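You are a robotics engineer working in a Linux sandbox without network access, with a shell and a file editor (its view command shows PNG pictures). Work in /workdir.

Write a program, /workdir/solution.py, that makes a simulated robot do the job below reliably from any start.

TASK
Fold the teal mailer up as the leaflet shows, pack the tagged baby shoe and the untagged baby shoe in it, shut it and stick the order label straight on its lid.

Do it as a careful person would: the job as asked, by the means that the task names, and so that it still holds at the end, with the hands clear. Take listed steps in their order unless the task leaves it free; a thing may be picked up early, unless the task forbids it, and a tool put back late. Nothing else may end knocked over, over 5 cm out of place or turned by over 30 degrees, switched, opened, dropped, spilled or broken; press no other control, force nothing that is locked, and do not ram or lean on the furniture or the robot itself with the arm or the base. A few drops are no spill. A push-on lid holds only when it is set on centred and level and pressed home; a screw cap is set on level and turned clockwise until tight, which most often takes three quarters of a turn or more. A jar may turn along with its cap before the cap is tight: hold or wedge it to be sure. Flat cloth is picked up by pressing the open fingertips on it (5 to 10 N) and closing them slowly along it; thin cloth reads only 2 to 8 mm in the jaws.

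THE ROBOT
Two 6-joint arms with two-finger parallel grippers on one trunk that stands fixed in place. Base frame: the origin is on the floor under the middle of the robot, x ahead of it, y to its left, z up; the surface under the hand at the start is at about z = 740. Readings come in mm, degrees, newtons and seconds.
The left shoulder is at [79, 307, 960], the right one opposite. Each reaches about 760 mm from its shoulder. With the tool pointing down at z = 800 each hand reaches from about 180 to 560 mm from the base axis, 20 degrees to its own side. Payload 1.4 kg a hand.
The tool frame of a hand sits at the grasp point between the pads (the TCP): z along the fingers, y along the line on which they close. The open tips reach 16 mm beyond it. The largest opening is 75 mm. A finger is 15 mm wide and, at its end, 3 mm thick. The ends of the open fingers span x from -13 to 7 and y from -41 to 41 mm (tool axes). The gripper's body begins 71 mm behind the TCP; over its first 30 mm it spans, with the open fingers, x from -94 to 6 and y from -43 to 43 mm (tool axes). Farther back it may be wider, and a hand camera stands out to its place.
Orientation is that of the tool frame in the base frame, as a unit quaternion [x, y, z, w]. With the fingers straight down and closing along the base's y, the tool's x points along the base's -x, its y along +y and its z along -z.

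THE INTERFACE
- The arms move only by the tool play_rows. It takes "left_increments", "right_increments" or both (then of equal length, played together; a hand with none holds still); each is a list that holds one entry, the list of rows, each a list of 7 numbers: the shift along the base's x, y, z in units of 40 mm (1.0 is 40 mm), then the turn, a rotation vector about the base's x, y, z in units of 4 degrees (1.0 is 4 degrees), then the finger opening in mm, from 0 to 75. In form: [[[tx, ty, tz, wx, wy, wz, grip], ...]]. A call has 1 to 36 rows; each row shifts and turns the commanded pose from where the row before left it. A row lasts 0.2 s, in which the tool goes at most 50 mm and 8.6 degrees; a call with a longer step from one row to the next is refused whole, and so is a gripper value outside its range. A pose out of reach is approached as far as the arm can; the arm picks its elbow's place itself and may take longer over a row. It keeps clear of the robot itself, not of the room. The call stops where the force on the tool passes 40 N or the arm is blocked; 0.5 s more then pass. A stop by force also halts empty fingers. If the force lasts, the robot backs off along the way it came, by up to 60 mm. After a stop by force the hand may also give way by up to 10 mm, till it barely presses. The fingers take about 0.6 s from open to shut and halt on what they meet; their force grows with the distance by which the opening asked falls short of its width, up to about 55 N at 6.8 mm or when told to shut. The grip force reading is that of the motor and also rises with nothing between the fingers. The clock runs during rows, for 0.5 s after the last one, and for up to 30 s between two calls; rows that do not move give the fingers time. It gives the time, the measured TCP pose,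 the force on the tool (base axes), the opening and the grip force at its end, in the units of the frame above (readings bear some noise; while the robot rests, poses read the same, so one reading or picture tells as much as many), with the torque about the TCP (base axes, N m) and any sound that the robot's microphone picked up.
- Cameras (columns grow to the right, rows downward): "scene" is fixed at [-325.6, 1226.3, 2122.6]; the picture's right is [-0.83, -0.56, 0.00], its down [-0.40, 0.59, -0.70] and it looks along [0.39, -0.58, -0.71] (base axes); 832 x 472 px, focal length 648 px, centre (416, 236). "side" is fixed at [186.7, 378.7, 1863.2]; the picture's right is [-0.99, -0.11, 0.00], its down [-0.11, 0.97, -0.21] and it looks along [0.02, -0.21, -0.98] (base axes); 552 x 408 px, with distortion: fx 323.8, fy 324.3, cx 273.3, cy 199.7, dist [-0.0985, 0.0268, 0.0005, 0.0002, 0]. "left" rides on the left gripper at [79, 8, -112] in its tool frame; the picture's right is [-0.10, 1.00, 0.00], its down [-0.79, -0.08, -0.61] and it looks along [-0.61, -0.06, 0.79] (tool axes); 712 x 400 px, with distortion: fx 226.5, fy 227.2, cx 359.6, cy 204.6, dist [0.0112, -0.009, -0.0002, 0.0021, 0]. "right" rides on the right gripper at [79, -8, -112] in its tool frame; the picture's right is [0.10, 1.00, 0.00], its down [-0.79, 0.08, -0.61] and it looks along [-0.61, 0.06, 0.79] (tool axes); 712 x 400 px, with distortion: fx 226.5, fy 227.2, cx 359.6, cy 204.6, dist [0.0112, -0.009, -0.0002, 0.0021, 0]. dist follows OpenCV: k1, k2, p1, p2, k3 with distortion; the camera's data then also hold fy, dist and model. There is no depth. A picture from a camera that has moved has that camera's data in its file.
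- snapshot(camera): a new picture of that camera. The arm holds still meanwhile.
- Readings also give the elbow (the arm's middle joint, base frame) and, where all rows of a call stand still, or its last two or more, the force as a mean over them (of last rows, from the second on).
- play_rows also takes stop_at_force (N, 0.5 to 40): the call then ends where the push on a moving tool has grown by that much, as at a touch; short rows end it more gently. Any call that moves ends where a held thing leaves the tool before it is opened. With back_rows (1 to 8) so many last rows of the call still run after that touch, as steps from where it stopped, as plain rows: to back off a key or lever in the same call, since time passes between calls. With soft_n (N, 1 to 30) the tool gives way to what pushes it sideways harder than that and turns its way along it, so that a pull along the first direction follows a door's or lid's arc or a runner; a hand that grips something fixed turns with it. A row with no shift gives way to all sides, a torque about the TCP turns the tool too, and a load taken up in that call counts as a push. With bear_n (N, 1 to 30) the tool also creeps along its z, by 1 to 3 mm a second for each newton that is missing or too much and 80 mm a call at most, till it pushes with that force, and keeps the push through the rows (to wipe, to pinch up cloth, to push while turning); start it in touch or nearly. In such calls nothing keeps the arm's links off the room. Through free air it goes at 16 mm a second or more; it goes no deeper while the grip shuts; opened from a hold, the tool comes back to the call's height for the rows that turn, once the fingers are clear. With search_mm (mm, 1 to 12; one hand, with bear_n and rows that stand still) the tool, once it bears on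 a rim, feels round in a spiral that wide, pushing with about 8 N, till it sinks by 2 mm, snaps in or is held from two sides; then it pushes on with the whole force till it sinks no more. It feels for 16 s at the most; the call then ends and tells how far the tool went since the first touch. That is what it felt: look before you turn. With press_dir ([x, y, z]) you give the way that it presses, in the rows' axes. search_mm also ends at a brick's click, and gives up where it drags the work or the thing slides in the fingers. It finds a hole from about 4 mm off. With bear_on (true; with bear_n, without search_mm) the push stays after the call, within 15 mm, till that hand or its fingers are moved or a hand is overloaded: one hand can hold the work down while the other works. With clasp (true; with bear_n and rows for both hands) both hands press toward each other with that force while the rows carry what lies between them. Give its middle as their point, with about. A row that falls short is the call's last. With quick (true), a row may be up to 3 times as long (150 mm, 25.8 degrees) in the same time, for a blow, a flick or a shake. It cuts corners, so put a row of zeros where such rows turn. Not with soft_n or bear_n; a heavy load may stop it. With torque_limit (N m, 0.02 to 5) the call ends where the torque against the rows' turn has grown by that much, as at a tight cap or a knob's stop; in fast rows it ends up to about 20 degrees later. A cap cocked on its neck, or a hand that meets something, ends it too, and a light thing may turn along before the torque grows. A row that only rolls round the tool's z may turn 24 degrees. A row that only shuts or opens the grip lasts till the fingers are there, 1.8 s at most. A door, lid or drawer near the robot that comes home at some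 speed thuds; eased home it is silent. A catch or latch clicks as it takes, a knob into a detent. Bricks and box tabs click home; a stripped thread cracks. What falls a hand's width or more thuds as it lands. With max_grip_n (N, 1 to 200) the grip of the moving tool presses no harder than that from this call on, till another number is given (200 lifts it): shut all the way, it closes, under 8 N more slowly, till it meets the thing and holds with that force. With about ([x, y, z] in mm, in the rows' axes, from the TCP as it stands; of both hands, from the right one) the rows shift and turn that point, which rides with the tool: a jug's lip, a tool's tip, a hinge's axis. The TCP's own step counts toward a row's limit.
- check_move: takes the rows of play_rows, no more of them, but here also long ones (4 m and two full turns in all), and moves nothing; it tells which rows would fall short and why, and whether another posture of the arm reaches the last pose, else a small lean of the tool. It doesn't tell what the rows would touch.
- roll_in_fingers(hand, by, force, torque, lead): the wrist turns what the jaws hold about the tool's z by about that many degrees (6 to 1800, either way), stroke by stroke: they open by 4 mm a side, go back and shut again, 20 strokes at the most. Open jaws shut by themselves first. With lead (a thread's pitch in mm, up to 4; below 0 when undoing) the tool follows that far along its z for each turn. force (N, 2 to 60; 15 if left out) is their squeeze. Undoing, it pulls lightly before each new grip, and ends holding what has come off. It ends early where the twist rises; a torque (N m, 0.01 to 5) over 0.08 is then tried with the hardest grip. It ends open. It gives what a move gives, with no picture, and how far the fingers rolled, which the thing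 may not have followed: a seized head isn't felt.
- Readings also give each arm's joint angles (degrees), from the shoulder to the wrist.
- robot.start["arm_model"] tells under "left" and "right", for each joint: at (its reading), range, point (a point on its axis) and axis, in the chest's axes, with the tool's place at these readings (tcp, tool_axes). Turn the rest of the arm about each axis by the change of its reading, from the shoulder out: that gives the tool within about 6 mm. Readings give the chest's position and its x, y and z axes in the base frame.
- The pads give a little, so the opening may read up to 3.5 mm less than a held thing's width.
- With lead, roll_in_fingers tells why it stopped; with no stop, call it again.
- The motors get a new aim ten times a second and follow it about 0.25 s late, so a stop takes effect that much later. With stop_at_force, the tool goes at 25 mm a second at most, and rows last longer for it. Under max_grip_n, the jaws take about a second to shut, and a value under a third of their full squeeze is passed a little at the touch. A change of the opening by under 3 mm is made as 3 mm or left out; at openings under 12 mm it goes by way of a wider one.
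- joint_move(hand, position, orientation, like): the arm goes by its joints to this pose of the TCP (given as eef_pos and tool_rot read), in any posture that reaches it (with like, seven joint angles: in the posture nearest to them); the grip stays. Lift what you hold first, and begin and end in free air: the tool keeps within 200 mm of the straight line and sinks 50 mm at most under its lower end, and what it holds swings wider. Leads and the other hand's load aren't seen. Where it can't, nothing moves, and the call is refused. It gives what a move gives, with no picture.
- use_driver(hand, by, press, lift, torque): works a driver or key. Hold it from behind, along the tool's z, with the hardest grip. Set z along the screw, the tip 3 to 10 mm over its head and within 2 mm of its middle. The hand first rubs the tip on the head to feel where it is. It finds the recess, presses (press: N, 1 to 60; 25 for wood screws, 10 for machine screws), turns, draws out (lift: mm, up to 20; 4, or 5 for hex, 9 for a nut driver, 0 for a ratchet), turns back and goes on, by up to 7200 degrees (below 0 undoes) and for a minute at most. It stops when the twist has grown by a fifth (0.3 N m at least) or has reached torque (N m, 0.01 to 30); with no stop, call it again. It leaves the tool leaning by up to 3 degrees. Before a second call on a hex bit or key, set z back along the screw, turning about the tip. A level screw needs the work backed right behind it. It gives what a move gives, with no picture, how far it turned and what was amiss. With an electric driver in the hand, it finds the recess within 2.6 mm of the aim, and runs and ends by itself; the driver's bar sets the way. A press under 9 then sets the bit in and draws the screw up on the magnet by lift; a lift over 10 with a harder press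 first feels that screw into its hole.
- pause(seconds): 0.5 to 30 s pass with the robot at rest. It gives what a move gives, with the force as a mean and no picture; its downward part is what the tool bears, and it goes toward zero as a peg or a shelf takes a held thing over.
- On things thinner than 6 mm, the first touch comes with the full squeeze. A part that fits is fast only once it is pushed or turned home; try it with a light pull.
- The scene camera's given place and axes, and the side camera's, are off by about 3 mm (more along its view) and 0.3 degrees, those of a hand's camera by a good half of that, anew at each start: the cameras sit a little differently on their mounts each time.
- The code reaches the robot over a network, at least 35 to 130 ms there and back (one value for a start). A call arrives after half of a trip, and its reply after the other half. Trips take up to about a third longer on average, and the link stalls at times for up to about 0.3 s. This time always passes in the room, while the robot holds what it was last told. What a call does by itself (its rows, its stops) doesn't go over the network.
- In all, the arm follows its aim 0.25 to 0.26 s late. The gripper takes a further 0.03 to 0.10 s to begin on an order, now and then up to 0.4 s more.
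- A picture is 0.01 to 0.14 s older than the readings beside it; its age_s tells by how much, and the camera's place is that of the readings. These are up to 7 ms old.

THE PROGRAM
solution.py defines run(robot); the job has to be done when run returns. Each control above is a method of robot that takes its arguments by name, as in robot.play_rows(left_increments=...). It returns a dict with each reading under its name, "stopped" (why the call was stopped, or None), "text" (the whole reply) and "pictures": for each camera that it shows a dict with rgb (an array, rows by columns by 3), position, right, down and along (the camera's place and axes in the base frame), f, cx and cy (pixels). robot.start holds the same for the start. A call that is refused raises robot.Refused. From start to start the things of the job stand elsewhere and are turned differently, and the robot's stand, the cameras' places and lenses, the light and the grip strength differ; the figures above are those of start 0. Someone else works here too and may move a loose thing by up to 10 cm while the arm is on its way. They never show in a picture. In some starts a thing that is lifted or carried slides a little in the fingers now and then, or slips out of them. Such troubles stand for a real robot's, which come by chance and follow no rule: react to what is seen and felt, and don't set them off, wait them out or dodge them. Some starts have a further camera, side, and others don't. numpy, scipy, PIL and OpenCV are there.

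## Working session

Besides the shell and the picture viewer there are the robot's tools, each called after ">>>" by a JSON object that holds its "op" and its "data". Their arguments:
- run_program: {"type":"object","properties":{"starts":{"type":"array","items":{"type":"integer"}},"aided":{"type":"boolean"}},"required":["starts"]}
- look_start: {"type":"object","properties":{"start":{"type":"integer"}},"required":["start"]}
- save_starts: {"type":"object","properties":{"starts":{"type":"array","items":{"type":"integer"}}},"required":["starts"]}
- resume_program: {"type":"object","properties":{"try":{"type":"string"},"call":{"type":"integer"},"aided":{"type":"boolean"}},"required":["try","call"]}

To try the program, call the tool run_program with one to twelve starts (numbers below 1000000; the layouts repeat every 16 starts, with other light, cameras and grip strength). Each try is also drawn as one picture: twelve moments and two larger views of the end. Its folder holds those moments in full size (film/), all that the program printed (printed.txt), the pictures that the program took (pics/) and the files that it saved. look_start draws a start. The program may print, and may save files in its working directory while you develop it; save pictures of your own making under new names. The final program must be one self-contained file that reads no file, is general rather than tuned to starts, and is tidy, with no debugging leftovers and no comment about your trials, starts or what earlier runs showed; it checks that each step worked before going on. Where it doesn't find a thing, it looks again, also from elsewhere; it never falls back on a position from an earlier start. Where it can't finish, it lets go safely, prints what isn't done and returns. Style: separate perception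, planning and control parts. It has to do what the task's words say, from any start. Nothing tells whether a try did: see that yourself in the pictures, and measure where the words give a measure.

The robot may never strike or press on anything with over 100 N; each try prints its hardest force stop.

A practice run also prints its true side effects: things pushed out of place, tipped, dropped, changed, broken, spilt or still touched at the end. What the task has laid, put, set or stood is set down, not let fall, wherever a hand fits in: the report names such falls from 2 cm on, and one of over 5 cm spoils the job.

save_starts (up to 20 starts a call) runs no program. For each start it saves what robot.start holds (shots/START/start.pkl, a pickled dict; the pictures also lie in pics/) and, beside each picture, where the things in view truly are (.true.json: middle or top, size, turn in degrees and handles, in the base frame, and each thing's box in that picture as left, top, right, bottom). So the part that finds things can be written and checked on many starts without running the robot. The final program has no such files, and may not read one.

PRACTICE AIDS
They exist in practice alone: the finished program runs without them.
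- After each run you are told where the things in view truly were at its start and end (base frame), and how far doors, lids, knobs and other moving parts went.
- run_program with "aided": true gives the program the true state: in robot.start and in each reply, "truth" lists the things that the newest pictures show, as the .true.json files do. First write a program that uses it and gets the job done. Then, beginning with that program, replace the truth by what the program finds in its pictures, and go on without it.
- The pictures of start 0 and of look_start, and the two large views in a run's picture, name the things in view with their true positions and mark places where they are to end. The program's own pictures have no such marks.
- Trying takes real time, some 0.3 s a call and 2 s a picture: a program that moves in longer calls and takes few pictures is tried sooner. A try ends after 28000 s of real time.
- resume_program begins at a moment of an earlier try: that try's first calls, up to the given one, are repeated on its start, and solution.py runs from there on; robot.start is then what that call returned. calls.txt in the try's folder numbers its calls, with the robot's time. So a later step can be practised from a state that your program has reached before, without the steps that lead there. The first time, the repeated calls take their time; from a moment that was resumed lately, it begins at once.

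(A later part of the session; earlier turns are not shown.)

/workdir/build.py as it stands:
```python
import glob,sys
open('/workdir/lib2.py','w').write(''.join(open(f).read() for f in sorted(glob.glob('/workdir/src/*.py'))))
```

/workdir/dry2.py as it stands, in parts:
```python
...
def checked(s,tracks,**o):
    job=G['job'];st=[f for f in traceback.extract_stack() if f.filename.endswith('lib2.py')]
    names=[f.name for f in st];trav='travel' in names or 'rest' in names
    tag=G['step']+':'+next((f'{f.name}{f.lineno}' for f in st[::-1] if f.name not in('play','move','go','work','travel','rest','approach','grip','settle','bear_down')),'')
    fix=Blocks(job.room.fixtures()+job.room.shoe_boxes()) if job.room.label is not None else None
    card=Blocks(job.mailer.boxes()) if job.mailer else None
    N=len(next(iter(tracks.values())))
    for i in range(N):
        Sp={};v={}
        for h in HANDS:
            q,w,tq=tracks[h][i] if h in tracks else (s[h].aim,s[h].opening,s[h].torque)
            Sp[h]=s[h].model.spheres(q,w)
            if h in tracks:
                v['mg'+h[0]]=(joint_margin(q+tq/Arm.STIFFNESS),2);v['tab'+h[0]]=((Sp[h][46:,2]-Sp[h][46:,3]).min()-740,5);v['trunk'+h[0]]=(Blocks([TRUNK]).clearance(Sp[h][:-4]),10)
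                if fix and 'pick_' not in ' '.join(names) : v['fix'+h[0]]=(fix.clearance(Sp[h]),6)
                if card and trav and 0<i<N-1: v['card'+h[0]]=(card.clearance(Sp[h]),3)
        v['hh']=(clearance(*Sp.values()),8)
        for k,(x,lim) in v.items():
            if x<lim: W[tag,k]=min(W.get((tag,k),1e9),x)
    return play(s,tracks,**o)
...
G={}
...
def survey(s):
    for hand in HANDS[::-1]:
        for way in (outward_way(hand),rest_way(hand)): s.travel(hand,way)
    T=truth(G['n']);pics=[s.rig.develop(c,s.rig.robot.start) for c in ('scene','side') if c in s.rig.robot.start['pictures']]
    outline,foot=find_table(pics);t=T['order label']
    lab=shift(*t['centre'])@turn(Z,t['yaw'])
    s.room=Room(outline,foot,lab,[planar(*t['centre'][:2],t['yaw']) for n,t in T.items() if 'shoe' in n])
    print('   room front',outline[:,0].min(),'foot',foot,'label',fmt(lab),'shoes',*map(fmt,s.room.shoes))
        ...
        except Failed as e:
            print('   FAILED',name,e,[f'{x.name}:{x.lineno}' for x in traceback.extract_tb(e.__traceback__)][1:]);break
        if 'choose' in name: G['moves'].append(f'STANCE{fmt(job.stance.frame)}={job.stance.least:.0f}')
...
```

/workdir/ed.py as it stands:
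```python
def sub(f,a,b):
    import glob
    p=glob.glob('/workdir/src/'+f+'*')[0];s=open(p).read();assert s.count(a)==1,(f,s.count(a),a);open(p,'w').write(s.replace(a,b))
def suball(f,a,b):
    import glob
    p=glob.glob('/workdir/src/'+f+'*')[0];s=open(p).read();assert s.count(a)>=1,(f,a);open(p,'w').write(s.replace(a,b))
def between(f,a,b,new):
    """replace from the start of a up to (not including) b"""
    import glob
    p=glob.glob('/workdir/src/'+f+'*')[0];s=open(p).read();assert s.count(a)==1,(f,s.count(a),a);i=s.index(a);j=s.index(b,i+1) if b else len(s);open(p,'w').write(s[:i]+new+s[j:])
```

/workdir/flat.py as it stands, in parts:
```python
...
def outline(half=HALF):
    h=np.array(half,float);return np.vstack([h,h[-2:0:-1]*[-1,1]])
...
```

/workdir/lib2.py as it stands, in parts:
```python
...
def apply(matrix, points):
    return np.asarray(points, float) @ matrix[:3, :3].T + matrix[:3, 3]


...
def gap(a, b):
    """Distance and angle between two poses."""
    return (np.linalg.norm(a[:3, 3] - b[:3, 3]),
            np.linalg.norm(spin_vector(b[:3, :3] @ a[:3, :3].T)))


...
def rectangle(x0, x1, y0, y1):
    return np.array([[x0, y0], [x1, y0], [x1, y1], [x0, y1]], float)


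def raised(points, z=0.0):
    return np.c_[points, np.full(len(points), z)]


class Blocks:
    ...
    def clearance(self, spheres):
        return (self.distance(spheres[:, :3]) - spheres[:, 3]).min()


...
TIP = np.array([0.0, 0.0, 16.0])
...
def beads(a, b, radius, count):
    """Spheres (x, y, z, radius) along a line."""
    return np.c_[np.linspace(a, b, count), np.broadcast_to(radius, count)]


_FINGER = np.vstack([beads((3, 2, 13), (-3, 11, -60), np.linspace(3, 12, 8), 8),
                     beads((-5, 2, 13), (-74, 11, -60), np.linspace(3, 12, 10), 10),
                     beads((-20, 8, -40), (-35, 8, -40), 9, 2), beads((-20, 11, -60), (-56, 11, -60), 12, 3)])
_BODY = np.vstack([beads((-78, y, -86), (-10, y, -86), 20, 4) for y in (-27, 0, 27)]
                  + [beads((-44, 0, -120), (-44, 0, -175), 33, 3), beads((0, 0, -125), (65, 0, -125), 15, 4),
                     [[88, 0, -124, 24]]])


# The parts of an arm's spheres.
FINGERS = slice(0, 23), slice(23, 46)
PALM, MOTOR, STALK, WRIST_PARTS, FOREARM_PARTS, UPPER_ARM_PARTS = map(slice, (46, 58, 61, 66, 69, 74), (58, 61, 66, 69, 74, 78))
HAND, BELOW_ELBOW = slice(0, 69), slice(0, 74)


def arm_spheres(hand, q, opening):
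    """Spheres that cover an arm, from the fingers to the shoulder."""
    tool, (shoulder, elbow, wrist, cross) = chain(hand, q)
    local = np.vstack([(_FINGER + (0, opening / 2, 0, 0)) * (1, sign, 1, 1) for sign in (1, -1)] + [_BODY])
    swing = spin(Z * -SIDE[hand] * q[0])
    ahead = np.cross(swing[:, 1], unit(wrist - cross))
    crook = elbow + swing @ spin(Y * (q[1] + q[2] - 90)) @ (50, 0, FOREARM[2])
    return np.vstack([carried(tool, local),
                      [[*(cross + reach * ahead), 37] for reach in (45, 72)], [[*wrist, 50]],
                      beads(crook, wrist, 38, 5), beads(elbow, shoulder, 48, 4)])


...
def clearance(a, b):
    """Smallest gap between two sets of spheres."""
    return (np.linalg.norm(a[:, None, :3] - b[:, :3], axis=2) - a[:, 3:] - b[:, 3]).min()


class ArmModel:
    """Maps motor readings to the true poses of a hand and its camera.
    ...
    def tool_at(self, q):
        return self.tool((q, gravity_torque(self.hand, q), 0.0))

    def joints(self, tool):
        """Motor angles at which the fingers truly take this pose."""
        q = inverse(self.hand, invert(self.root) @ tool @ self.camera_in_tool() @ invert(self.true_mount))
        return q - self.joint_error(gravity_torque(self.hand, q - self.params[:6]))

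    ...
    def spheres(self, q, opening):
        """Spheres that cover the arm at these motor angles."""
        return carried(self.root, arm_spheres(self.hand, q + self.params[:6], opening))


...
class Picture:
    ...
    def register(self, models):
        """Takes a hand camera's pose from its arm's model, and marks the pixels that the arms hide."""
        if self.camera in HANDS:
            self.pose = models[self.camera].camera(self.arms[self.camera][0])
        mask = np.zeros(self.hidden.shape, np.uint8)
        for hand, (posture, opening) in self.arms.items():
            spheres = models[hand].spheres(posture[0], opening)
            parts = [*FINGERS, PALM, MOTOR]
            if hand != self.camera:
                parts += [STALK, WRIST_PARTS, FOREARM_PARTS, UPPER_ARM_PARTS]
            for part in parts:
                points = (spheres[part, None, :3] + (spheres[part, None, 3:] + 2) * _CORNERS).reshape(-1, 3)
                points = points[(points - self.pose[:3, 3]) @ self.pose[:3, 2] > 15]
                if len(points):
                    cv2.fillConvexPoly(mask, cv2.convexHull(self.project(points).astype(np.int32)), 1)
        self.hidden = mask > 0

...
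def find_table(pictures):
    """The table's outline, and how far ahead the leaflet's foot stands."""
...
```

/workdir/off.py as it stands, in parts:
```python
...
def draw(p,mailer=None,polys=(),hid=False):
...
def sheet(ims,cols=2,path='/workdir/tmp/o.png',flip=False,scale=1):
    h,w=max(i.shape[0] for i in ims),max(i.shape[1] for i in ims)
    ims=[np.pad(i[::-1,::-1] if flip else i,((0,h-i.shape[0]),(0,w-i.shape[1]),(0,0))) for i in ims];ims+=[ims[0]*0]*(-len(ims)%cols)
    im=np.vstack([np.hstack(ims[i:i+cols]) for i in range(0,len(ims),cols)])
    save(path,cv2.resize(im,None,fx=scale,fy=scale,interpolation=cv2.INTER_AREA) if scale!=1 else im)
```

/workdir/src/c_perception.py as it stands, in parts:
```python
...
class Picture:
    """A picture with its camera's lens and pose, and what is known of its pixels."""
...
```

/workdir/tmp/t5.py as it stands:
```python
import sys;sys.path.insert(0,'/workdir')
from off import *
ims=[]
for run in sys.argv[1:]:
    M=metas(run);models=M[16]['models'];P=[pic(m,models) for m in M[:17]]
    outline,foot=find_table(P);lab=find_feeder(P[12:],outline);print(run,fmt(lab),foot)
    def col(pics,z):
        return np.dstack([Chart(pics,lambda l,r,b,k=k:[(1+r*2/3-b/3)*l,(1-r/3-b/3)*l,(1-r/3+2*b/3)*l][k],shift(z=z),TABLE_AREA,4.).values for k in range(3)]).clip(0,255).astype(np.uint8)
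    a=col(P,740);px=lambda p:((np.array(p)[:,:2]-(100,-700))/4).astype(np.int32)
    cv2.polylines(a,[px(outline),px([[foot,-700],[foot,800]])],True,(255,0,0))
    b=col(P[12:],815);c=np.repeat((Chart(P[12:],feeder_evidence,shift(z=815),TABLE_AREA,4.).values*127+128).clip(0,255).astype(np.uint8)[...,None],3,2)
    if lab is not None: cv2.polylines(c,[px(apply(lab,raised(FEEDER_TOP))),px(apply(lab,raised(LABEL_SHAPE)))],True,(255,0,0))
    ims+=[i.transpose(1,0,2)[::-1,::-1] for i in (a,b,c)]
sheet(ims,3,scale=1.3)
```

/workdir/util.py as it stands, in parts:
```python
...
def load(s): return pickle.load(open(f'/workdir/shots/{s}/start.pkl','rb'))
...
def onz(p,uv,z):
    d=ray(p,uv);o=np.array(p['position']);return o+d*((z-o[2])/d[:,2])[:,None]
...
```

View /workdir/tmp/o.png

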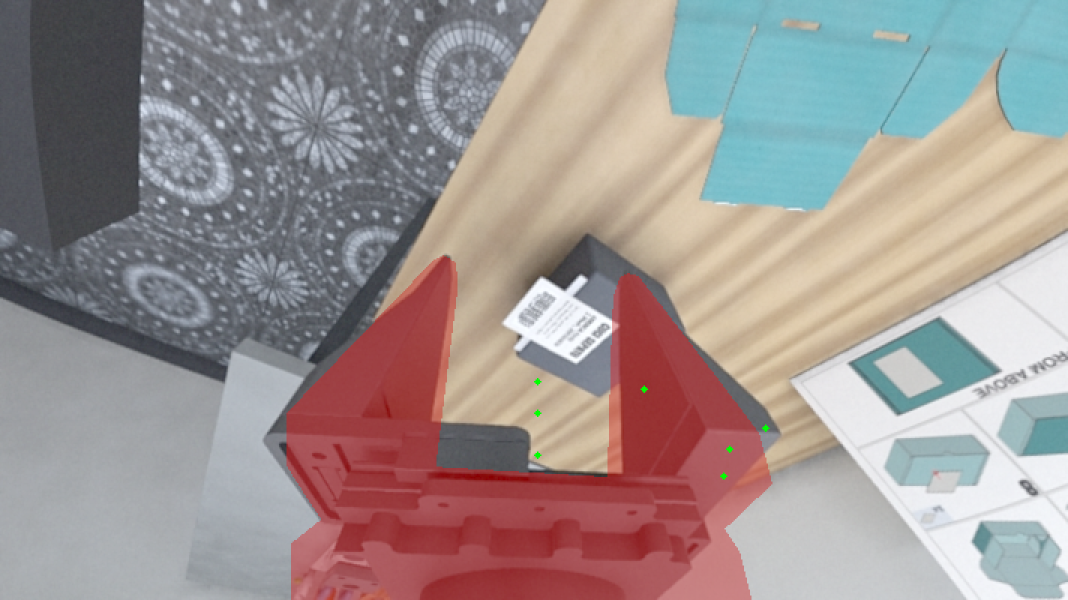

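```bash
cd /workdir && python3 - <<'EOF'
from ed import *
between('a_geo','_FINGER = np.vstack','def arm_spheres','''_FINGER = np.vstack([beads((3, 2, 13), (-3, 11, -60), np.linspace(3, 12, 8), 8),
                     beads((-5, 2, 13), (-74, 11, -60), np.linspace(3, 12, 10), 10),
                     beads((-20, 8, -40), (-35, 8, -40), 9, 2), beads((-20, 11, -60), (-56, 11, -60), 12, 3),
                     [[2, 22, -61, 5]]])
_PALM = np.vstack([beads((-78, y, -86), (-10, y, -86), 20, 4) for y in (-27, 0, 27)]
                  + [beads((2, -38, -64), (2, 38, -64), 4, 2)])
_MOTOR = beads((-44, 0, -120), (-44, 0, -175), 33, 3)
_STALK = np.vstack([beads((0, 0, -125), (65, 0, -125), 15, 4), [[88, 0, -124, 24]]])

# The parts among an arm's spheres.
_ENDS = np.cumsum([0, len(_FINGER), len(_FINGER), len(_PALM), len(_MOTOR), len(_STALK), 3, 5, 4])
*FINGERS, PALM, MOTOR, STALK, WRIST_JOINTS, LOWER_LINK, UPPER_LINK = map(slice, _ENDS, _ENDS[1:])
HAND, BELOW_ELBOW = slice(WRIST_JOINTS.stop), slice(LOWER_LINK.stop)


''')
sub('a_geo','for sign in (1, -1)] + [_BODY])','for sign in (1, -1)]\n                      + [_PALM, _MOTOR, _STALK])')
sub('c_perc','[STALK, WRIST_PARTS, FOREARM_PARTS, UPPER_ARM_PARTS]','[STALK, WRIST_JOINTS, LOWER_LINK, UPPER_LINK]')
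EOF
sed -i 's/\[46:,2\]-Sp\[h\]\[46:,3\]/[48:,2]-Sp[h][48:,3]/' dry2.py
python3 build.py; python3 tmp/t5.py 074_start0 074_start8 074_start10 074_start12; python3 - <<'EOF'
s=open('/workdir/dry2.py').read()
s=s.replace("outline,foot=find_table(pics);","outline,foot=find_table(pics);foot=outline[:,0].min()+492;")
s=s.replace("""            print('   FAILED',name,e,""","""            print('   FAILED',name,e,G.get('bad'),""")
s=s.replace("G={}\n","""G={}
_reach=ArmModel.reach
def reach(s,tool):
    q=_reach(s,tool);g=gap(tool,s.tool_at(q))
    if g[0]+g[1]>6:
        st=[f for f in traceback.extract_stack() if f.filename.endswith('lib2.py')]
        if 'plan_travel' not in [f.name for f in st]:
            G['bad']=(s.joints(tool).round(),apply(tool,TIP).round());k=(G['step']+':'+next(f'{f.name}{f.lineno}' for f in st[::-1] if f.name not in('play','move','go','work')),'lean'+s.hand[0]);W[k]=max(W.get(k,0),g[0]+g[1])
    return q
ArmModel.reach=reach
""")
s=s.replace("(card.clearance(Sp[h]),3)","(card.clearance(Sp[h]),-4.5)").replace("(clearance(*Sp.values()),8)","(clearance(*Sp.values()),4)")
open('/workdir/dry2.py','w').write(s)
EOF
cat > dryall.sh <<'EOF'
#!/bin/bash
cd /workdir; export OMP_NUM_THREADS=1
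a=${1:-"0 1 2 3 4 5 6 7"}; b=${2:-"8 9 10 11 12 13 14 15"}
timeout 570 python3 dry2.py $a > tmp/d1.txt 2>&1 & timeout 570 python3 dry2.py $b > tmp/d2.txt 2>&1; wait; cat tmp/d1.txt tmp/d2.txt | grep -v "^ *$" | grep -v "room front" | cut -c1-700
EOF
chmod +x dryall.sh; ./dryall.sh
```

```text
074_start0 (264,-204,-96) 690.0
074_start8 (484,-316,-90) 830.0
074_start10 (444,-164,-120) 630.0
074_start12 (504,-204,-90) 770.0
LAYOUT 0
   FAILED fold the right back ear the right hand cannot reach where it is needed (array([ 46.,  81.,  14.,  93., 115.,  96.]), array([433.,  33., 776.])) ['fold_ear:2345', 'work:85', 'work:2032', 'go:2029', 'move:1982']
   STANCE(380,30,0)=0 shoe-l0(260,500,60) slide(380,31,-0) STANCE(385,80,-85)=151 carry(385,80,-85) left None
   sim 327 calls 109 shots 54 cpu 8 []
   fold the right back ear:fold_ear2345 leanr=55
LAYOUT 1
   STANCE(355,50,177)=0 slide(356,51,176) STANCE(375,0,-90)=0 carry(375,0,-90) STANCE(380,0,-90)=0 shoe-l2(398,0,-90) shoe-l0(350,-0,-90) right {'hand': 'right', 'skew': -8, 'camera_side': 1}
   sim 679 calls 244 shots 93 cpu 14 []
   pack the first shoe:pick_shoe2414 cardr=-7; stick the label on:stick_label2526 hh=-21; stick the label on:stick_label2529 hh=-37; press the label and the lid down:smooth_label2534 hh=-13
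LAYOUT 2
   STANCE(380,0,0)=0 shoe-l0(460,420,0) shoe-l0(300,500,60) slide(347,4,-45) slide(380,1,-0) STANCE(355,40,-85)=1 carry(355,40,-85) STANCE(380,0,-90)=0 shoe-l2(378,42,-85) shoe-l0(330,38,-85) left {'hand': 'right', 'skew': -8, 'camera_side': 1}
   sim 730 calls 260 shots 99 cpu 16 []
   lock the left side:lock_side2393 hh=4; pack the first shoe:pick_shoe2414 cardr=-7; stick the label on:stick_label2526 hh=-21; stick the label on:stick_label2529 hh=-38; press the label and the lid down:smooth_label2534 hh=-12
LAYOUT 3
   STANCE(405,0,0)=0 shoe-l0(500,420,0) shoe-l3(540,500,0) slide(419,-22,-44) slide(406,-0,-0) STANCE(410,0,-92)=2 carry(410,0,-92) STANCE(430,-140,-88)=9 carry(430,-140,-88) shoe-l8(453,-139,-88) shoe-l2(405,-141,-88) left {'hand': 'right', 'skew': 0, 'camera_side': -1}
   sim 741 calls 274 shots 101 cpu 16 []
   set the box ready:carry2268 cardr=-7; stick the label on:stick_label2529 hh=-13
LAYOUT 4
   STANCE(380,0,0)=0 slide(380,-1,0) STANCE(380,0,-90)=0 carry(380,0,-90) STANCE(390,-40,-83)=1 carry(390,-40,-83) shoe-l2(413,-37,-83) shoe-l0(365,-43,-83) left {'hand': 'right', 'skew': 32, 'camera_side': -1}
   sim 677 calls 245 shots 95 cpu 14 []
   set the box ready:carry2268 cardr=-6; take the label:pick_label2492 trunkr=-9; take the label:pick_label2501 trunkr=-8; take the label:pick_label2503 trunkr=9
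LAYOUT 5
   FAILED turn the mailer the right hand cannot reach where it is needed (array([ 68.,  84.,  14.,  89., 125.,  62.]), array([312., 120., 764.])) ['take_stance:2233', 'carry:91', 'carry:2270', 'work:85', 'work:2032', 'go:2029', 'move:1982']
   STANCE(370,155,-180)=0 slide(371,155,-180) STANCE(375,15,-88)=0 right None
   sim 267 calls 83 shots 47 cpu 8 []
   turn the mailer:carry2270 leanr=70
LAYOUT 6
   STANCE(380,30,-180)=0 shoe-l0(420,300,0) slide(381,30,-180) STANCE(380,0,-90)=0 carry(380,0,-90) STANCE(380,0,-90)=0 shoe-l2(403,0,-90) shoe-l2(355,-0,-90) right {'hand': 'right', 'skew': 0, 'camera_side': 1}
   sim 692 calls 252 shots 94 cpu 14 []
   pack the first shoe:pick_shoe2414 cardr=-6; stick the label on:stick_label2526 hh=-9; stick the label on:stick_label2529 hh=-25; press the label and the lid down:smooth_label2534 hh=1
LAYOUT 7
   STANCE(370,60,-180)=0 shoe-l0(540,420,0) slide(370,186,-175) slide(370,62,180) STANCE(380,0,-90)=0 carry(380,0,-90) STANCE(380,0,-90)=0 shoe-l2(403,0,-90) shoe-l0(355,-0,-90) right {'hand': 'right', 'skew': 0, 'camera_side': 1}
   sim 700 calls 254 shots 98 cpu 15 []
   pack the first shoe:pick_shoe2414 cardr=-6; stick the label on:stick_label2526 hh=-9; stick the label on:stick_label2529 hh=-25; press the label and the lid down:smooth_label2534 hh=1
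LAYOUT 8
   FAILED fold the first lid wing the left hand cannot reach where it is needed (array([ 10.,  79.,  14.,  92.,  69., -80.]), array([547., 190., 795.])) ['fold_flap:2304', 'lift_edge:2293', 'work:85', 'work:2032', 'go:2029', 'move:1982']
   STANCE(420,0,0)=0 shoe-l16(540,460,0) shoe-l0(420,460,60) slide(452,17,-30) slide(420,1,-1) left None
   sim 224 calls 72 shots 40 cpu 7 []
   fold the first lid wing:lift_edge2293 leanl=59
LAYOUT 9
   FAILED fold the first lid wing the right hand cannot reach where it is needed (array([ 32.,  79.,  14.,  82.,  69., -53.]), array([487.,   9., 795.])) ['fold_flap:2304', 'lift_edge:2293', 'work:85', 'work:2032', 'go:2029', 'move:1982']
   STANCE(370,205,177)=0 shoe-l0(300,500,0) slide(313,177,-112) slide(343,191,-147) slide(371,204,177) right None
   sim 209 calls 67 shots 43 cpu 8 []
   fold the first lid wing:lift_edge2293 leanr=106
LAYOUT 10
   STANCE(370,60,0)=0 shoe-l0(380,500,0) slide(334,100,-45) slide(370,61,-0) STANCE(310,15,-90)=128 carry(310,15,-90) STANCE(380,5,-90)=0 carry(380,5,-90) shoe-l2(403,5,-90) shoe-l0(355,5,-90) left {'hand': 'right', 'skew': 0, 'camera_side': 1}
   sim 725 calls 261 shots 100 cpu 16 []
   fold the right back ear:fold_ear2343 fixr=-8; lock the left side:lock_side2393 hh=-5; lock the left side:lock_side2397 hh=2; set the box ready:carry2268 cardr=-6; stick the label on:stick_label2526 hh=-9; stick the label on:stick_label2529 hh=-25; press the label and the lid down:smooth_label2534 hh=1
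LAYOUT 11
   FAILED pack the first shoe the left hand cannot reach where it is needed (array([ 45.,  73.,  18.,  69.,  73., -41.]), array([ 448., -119.,  832.])) ['pack_shoe:2455', 'put:94', 'put_shoe:2447', 'go:2029', 'move:1982']
   STANCE(400,0,0)=0 shoe-l2(540,420,0) shoe-l0(540,500,0) slide(412,-2,-28) slide(400,1,-0) STANCE(380,0,-90)=0 carry(380,0,-90) STANCE(425,-120,-88)=25 carry(425,-120,-88) left {'hand': 'right', 'skew': 0, 'camera_side': -1}
   sim 595 calls 218 shots 84 cpu 15 []
   set the box ready:carry2268 cardr=-6; pack the first shoe:put_shoe2438 cardl=-6; pack the first shoe:put_shoe2447 leanl=154
LAYOUT 12
   FAILED lay the blank ready the right hand cannot reach where it is needed (array([46., 87., 14., 89., 84., 29.]), array([348.,  61., 742.])) ['take_stance:2233', 'slide:88', 'slide:2251', 'move:1982']
   STANCE(370,215,177)=0 shoe-l16(380,580,60) right None
   sim 83 calls 26 shots 13 cpu 3 []
   lay the blank ready:slide2251 leanr=74
LAYOUT 13
   FAILED stick the label on the arms are in each other's way (array([ 55.,  17., 134.,  22., 100., 124.]), array([244., -30., 771.])) ['stick_label:2521', 'travel:2050']
   STANCE(390,80,0)=0 shoe-l2(500,580,0) shoe-l0(340,580,0) slide(359,240,-133) slide(332,201,-100) slide(361,142,-50) slide(390,81,-0) STANCE(300,85,-90)=218 carry(300,85,-90) STANCE(375,20,-87)=0 carry(375,20,-87) shoe-l2(398,21,-87) shoe-l2(350,19,-87) left {'hand': 'right', 'skew': -24, 'camera_side': 1}
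   sim 711 calls 255 shots 104 cpu 18 []
   fold the right front ear:fold_ear2343 leanr=10; fold the left front ear:fold_ear2341 fixr=-4; raise the right outer wall:raise_outer_wall2356 fixr=-4; raise the right outer wall:lift_edge2288 fixr=1; lock the left side:lock_side2393 hh=1; set the box ready:carry2268 cardr=-7
LAYOUT 14
   FAILED pack the first shoe the left hand cannot reach where it is needed (array([ 45.,  78.,  22.,  84.,  73., -40.]), array([377., -53., 770.])) ['pack_shoe:2455', 'put:94', 'put_shoe:2441', 'go:2029', 'move:1982']
   STANCE(390,15,-180)=0 shoe-l0(580,300,60) slide(328,32,-106) slide(359,25,-143) slide(390,17,180) STANCE(395,0,-90)=0 carry(395,0,-90) STANCE(430,-130,-88)=2 carry(430,-130,-88) right {'hand': 'right', 'skew': 8, 'camera_side': -1}
   sim 592 calls 210 shots 87 cpu 15 []
   set the box ready:carry2268 cardr=-6; pack the first shoe:put_shoe2441 leanl=71
LAYOUT 15
   FAILED pack the first shoe the left hand cannot reach where it is needed (array([ 46.,  73.,  22.,  65.,  73., -40.]), array([ 443., -129.,  814.])) ['pack_shoe:2455', 'put:94', 'put_shoe:2447', 'go:2029', 'move:1982']
   STANCE(395,45,-180)=0 slide(388,-1,-139) slide(395,44,-179) STANCE(380,0,-90)=0 shoe-l0(500,380,60) carry(380,0,-90) STANCE(420,-130,-88)=17 carry(420,-130,-88) right {'hand': 'right', 'skew': 0, 'camera_side': -1}
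   sim 589 calls 215 shots 83 cpu 14 []
   set the box ready:carry2268 cardr=-6; pack the first shoe:put_shoe2438 cardl=-6; pack the first shoe:put_shoe2447 leanl=164
```

```bash
cd /workdir && cat > tmp/t7.py <<'EOF'
import sys;sys.path.insert(0,'/workdir')
from off import *
from util import load
s=load(4);ims=[]
for c in ('scene','side'):
    p=Picture(c,s['pictures'][c],{})
    polys=[raised(rectangle(-110,110,-y,y),z) for y,z in ((350,905),(350,600))]
    im=draw(p,None,polys);ims.append((255*(im/255)**.55).astype(np.uint8))
sheet(ims,2,scale=1.1)
EOF
python3 tmp/t7.py
```

```text
(no output)
```

View /workdir/tmp/o.png

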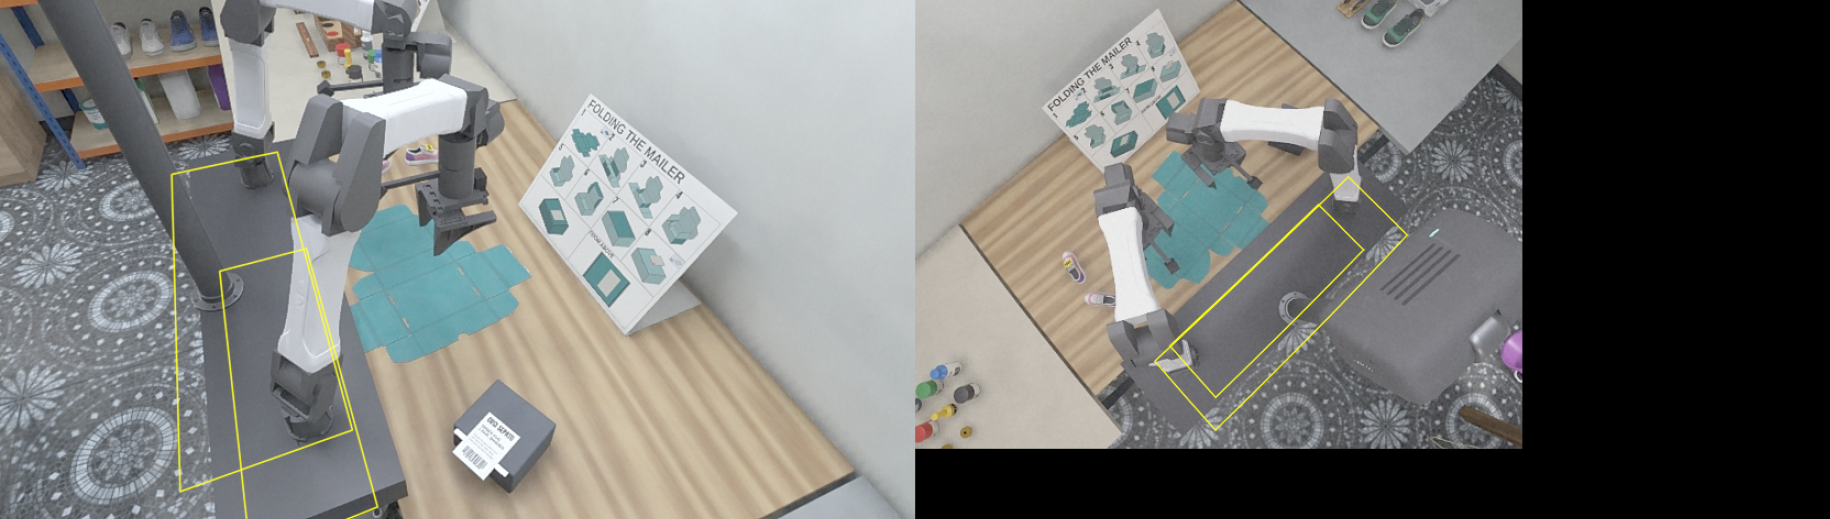

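```bash
cd /workdir && cat > tmp/t7.py <<'EOF'
import sys;sys.path.insert(0,'/workdir')
from off import *
from util import load,onz,tri
s=load(4);P=s['pictures']
for z in (860,880,900,920): print(z,onz(P['scene'],[[403/1.1,482/1.1]],z),onz(P['side'],[[(1122-915)/1.1,372/1.1],[(1355-915)/1.1,160/1.1]],z))
ims=[]
for n,c in ((4,'scene'),(4,'side'),(8,'scene'),(8,'side')):
    p=Picture(c,load(n)['pictures'][c],{})
    polys=[raised(rectangle(-110,150,-y,y),z) for y,z in ((400,890),(400,860))]
    im=draw(p,None,polys);ims.append((255*(im/255)**.55).astype(np.uint8))
sheet(ims,2,scale=1.0)
EOF
python3 tmp/t7.py
```

```text
860 [[ 155.4 -425.4  860. ]] [[ 144.3  441.2  860. ]
 [ 128.4 -426.3  860. ]]
880 [[ 154.6 -433.   880. ]] [[ 143.8  435.   880. ]
 [ 128.2 -415.   880. ]]
900 [[ 153.8 -440.6  900. ]] [[ 143.3  428.9  900. ]
 [ 128.  -403.8  900. ]]
920 [[ 153.  -448.3  920. ]] [[ 142.8  422.7  920. ]
 [ 127.8 -392.5  920. ]]
```

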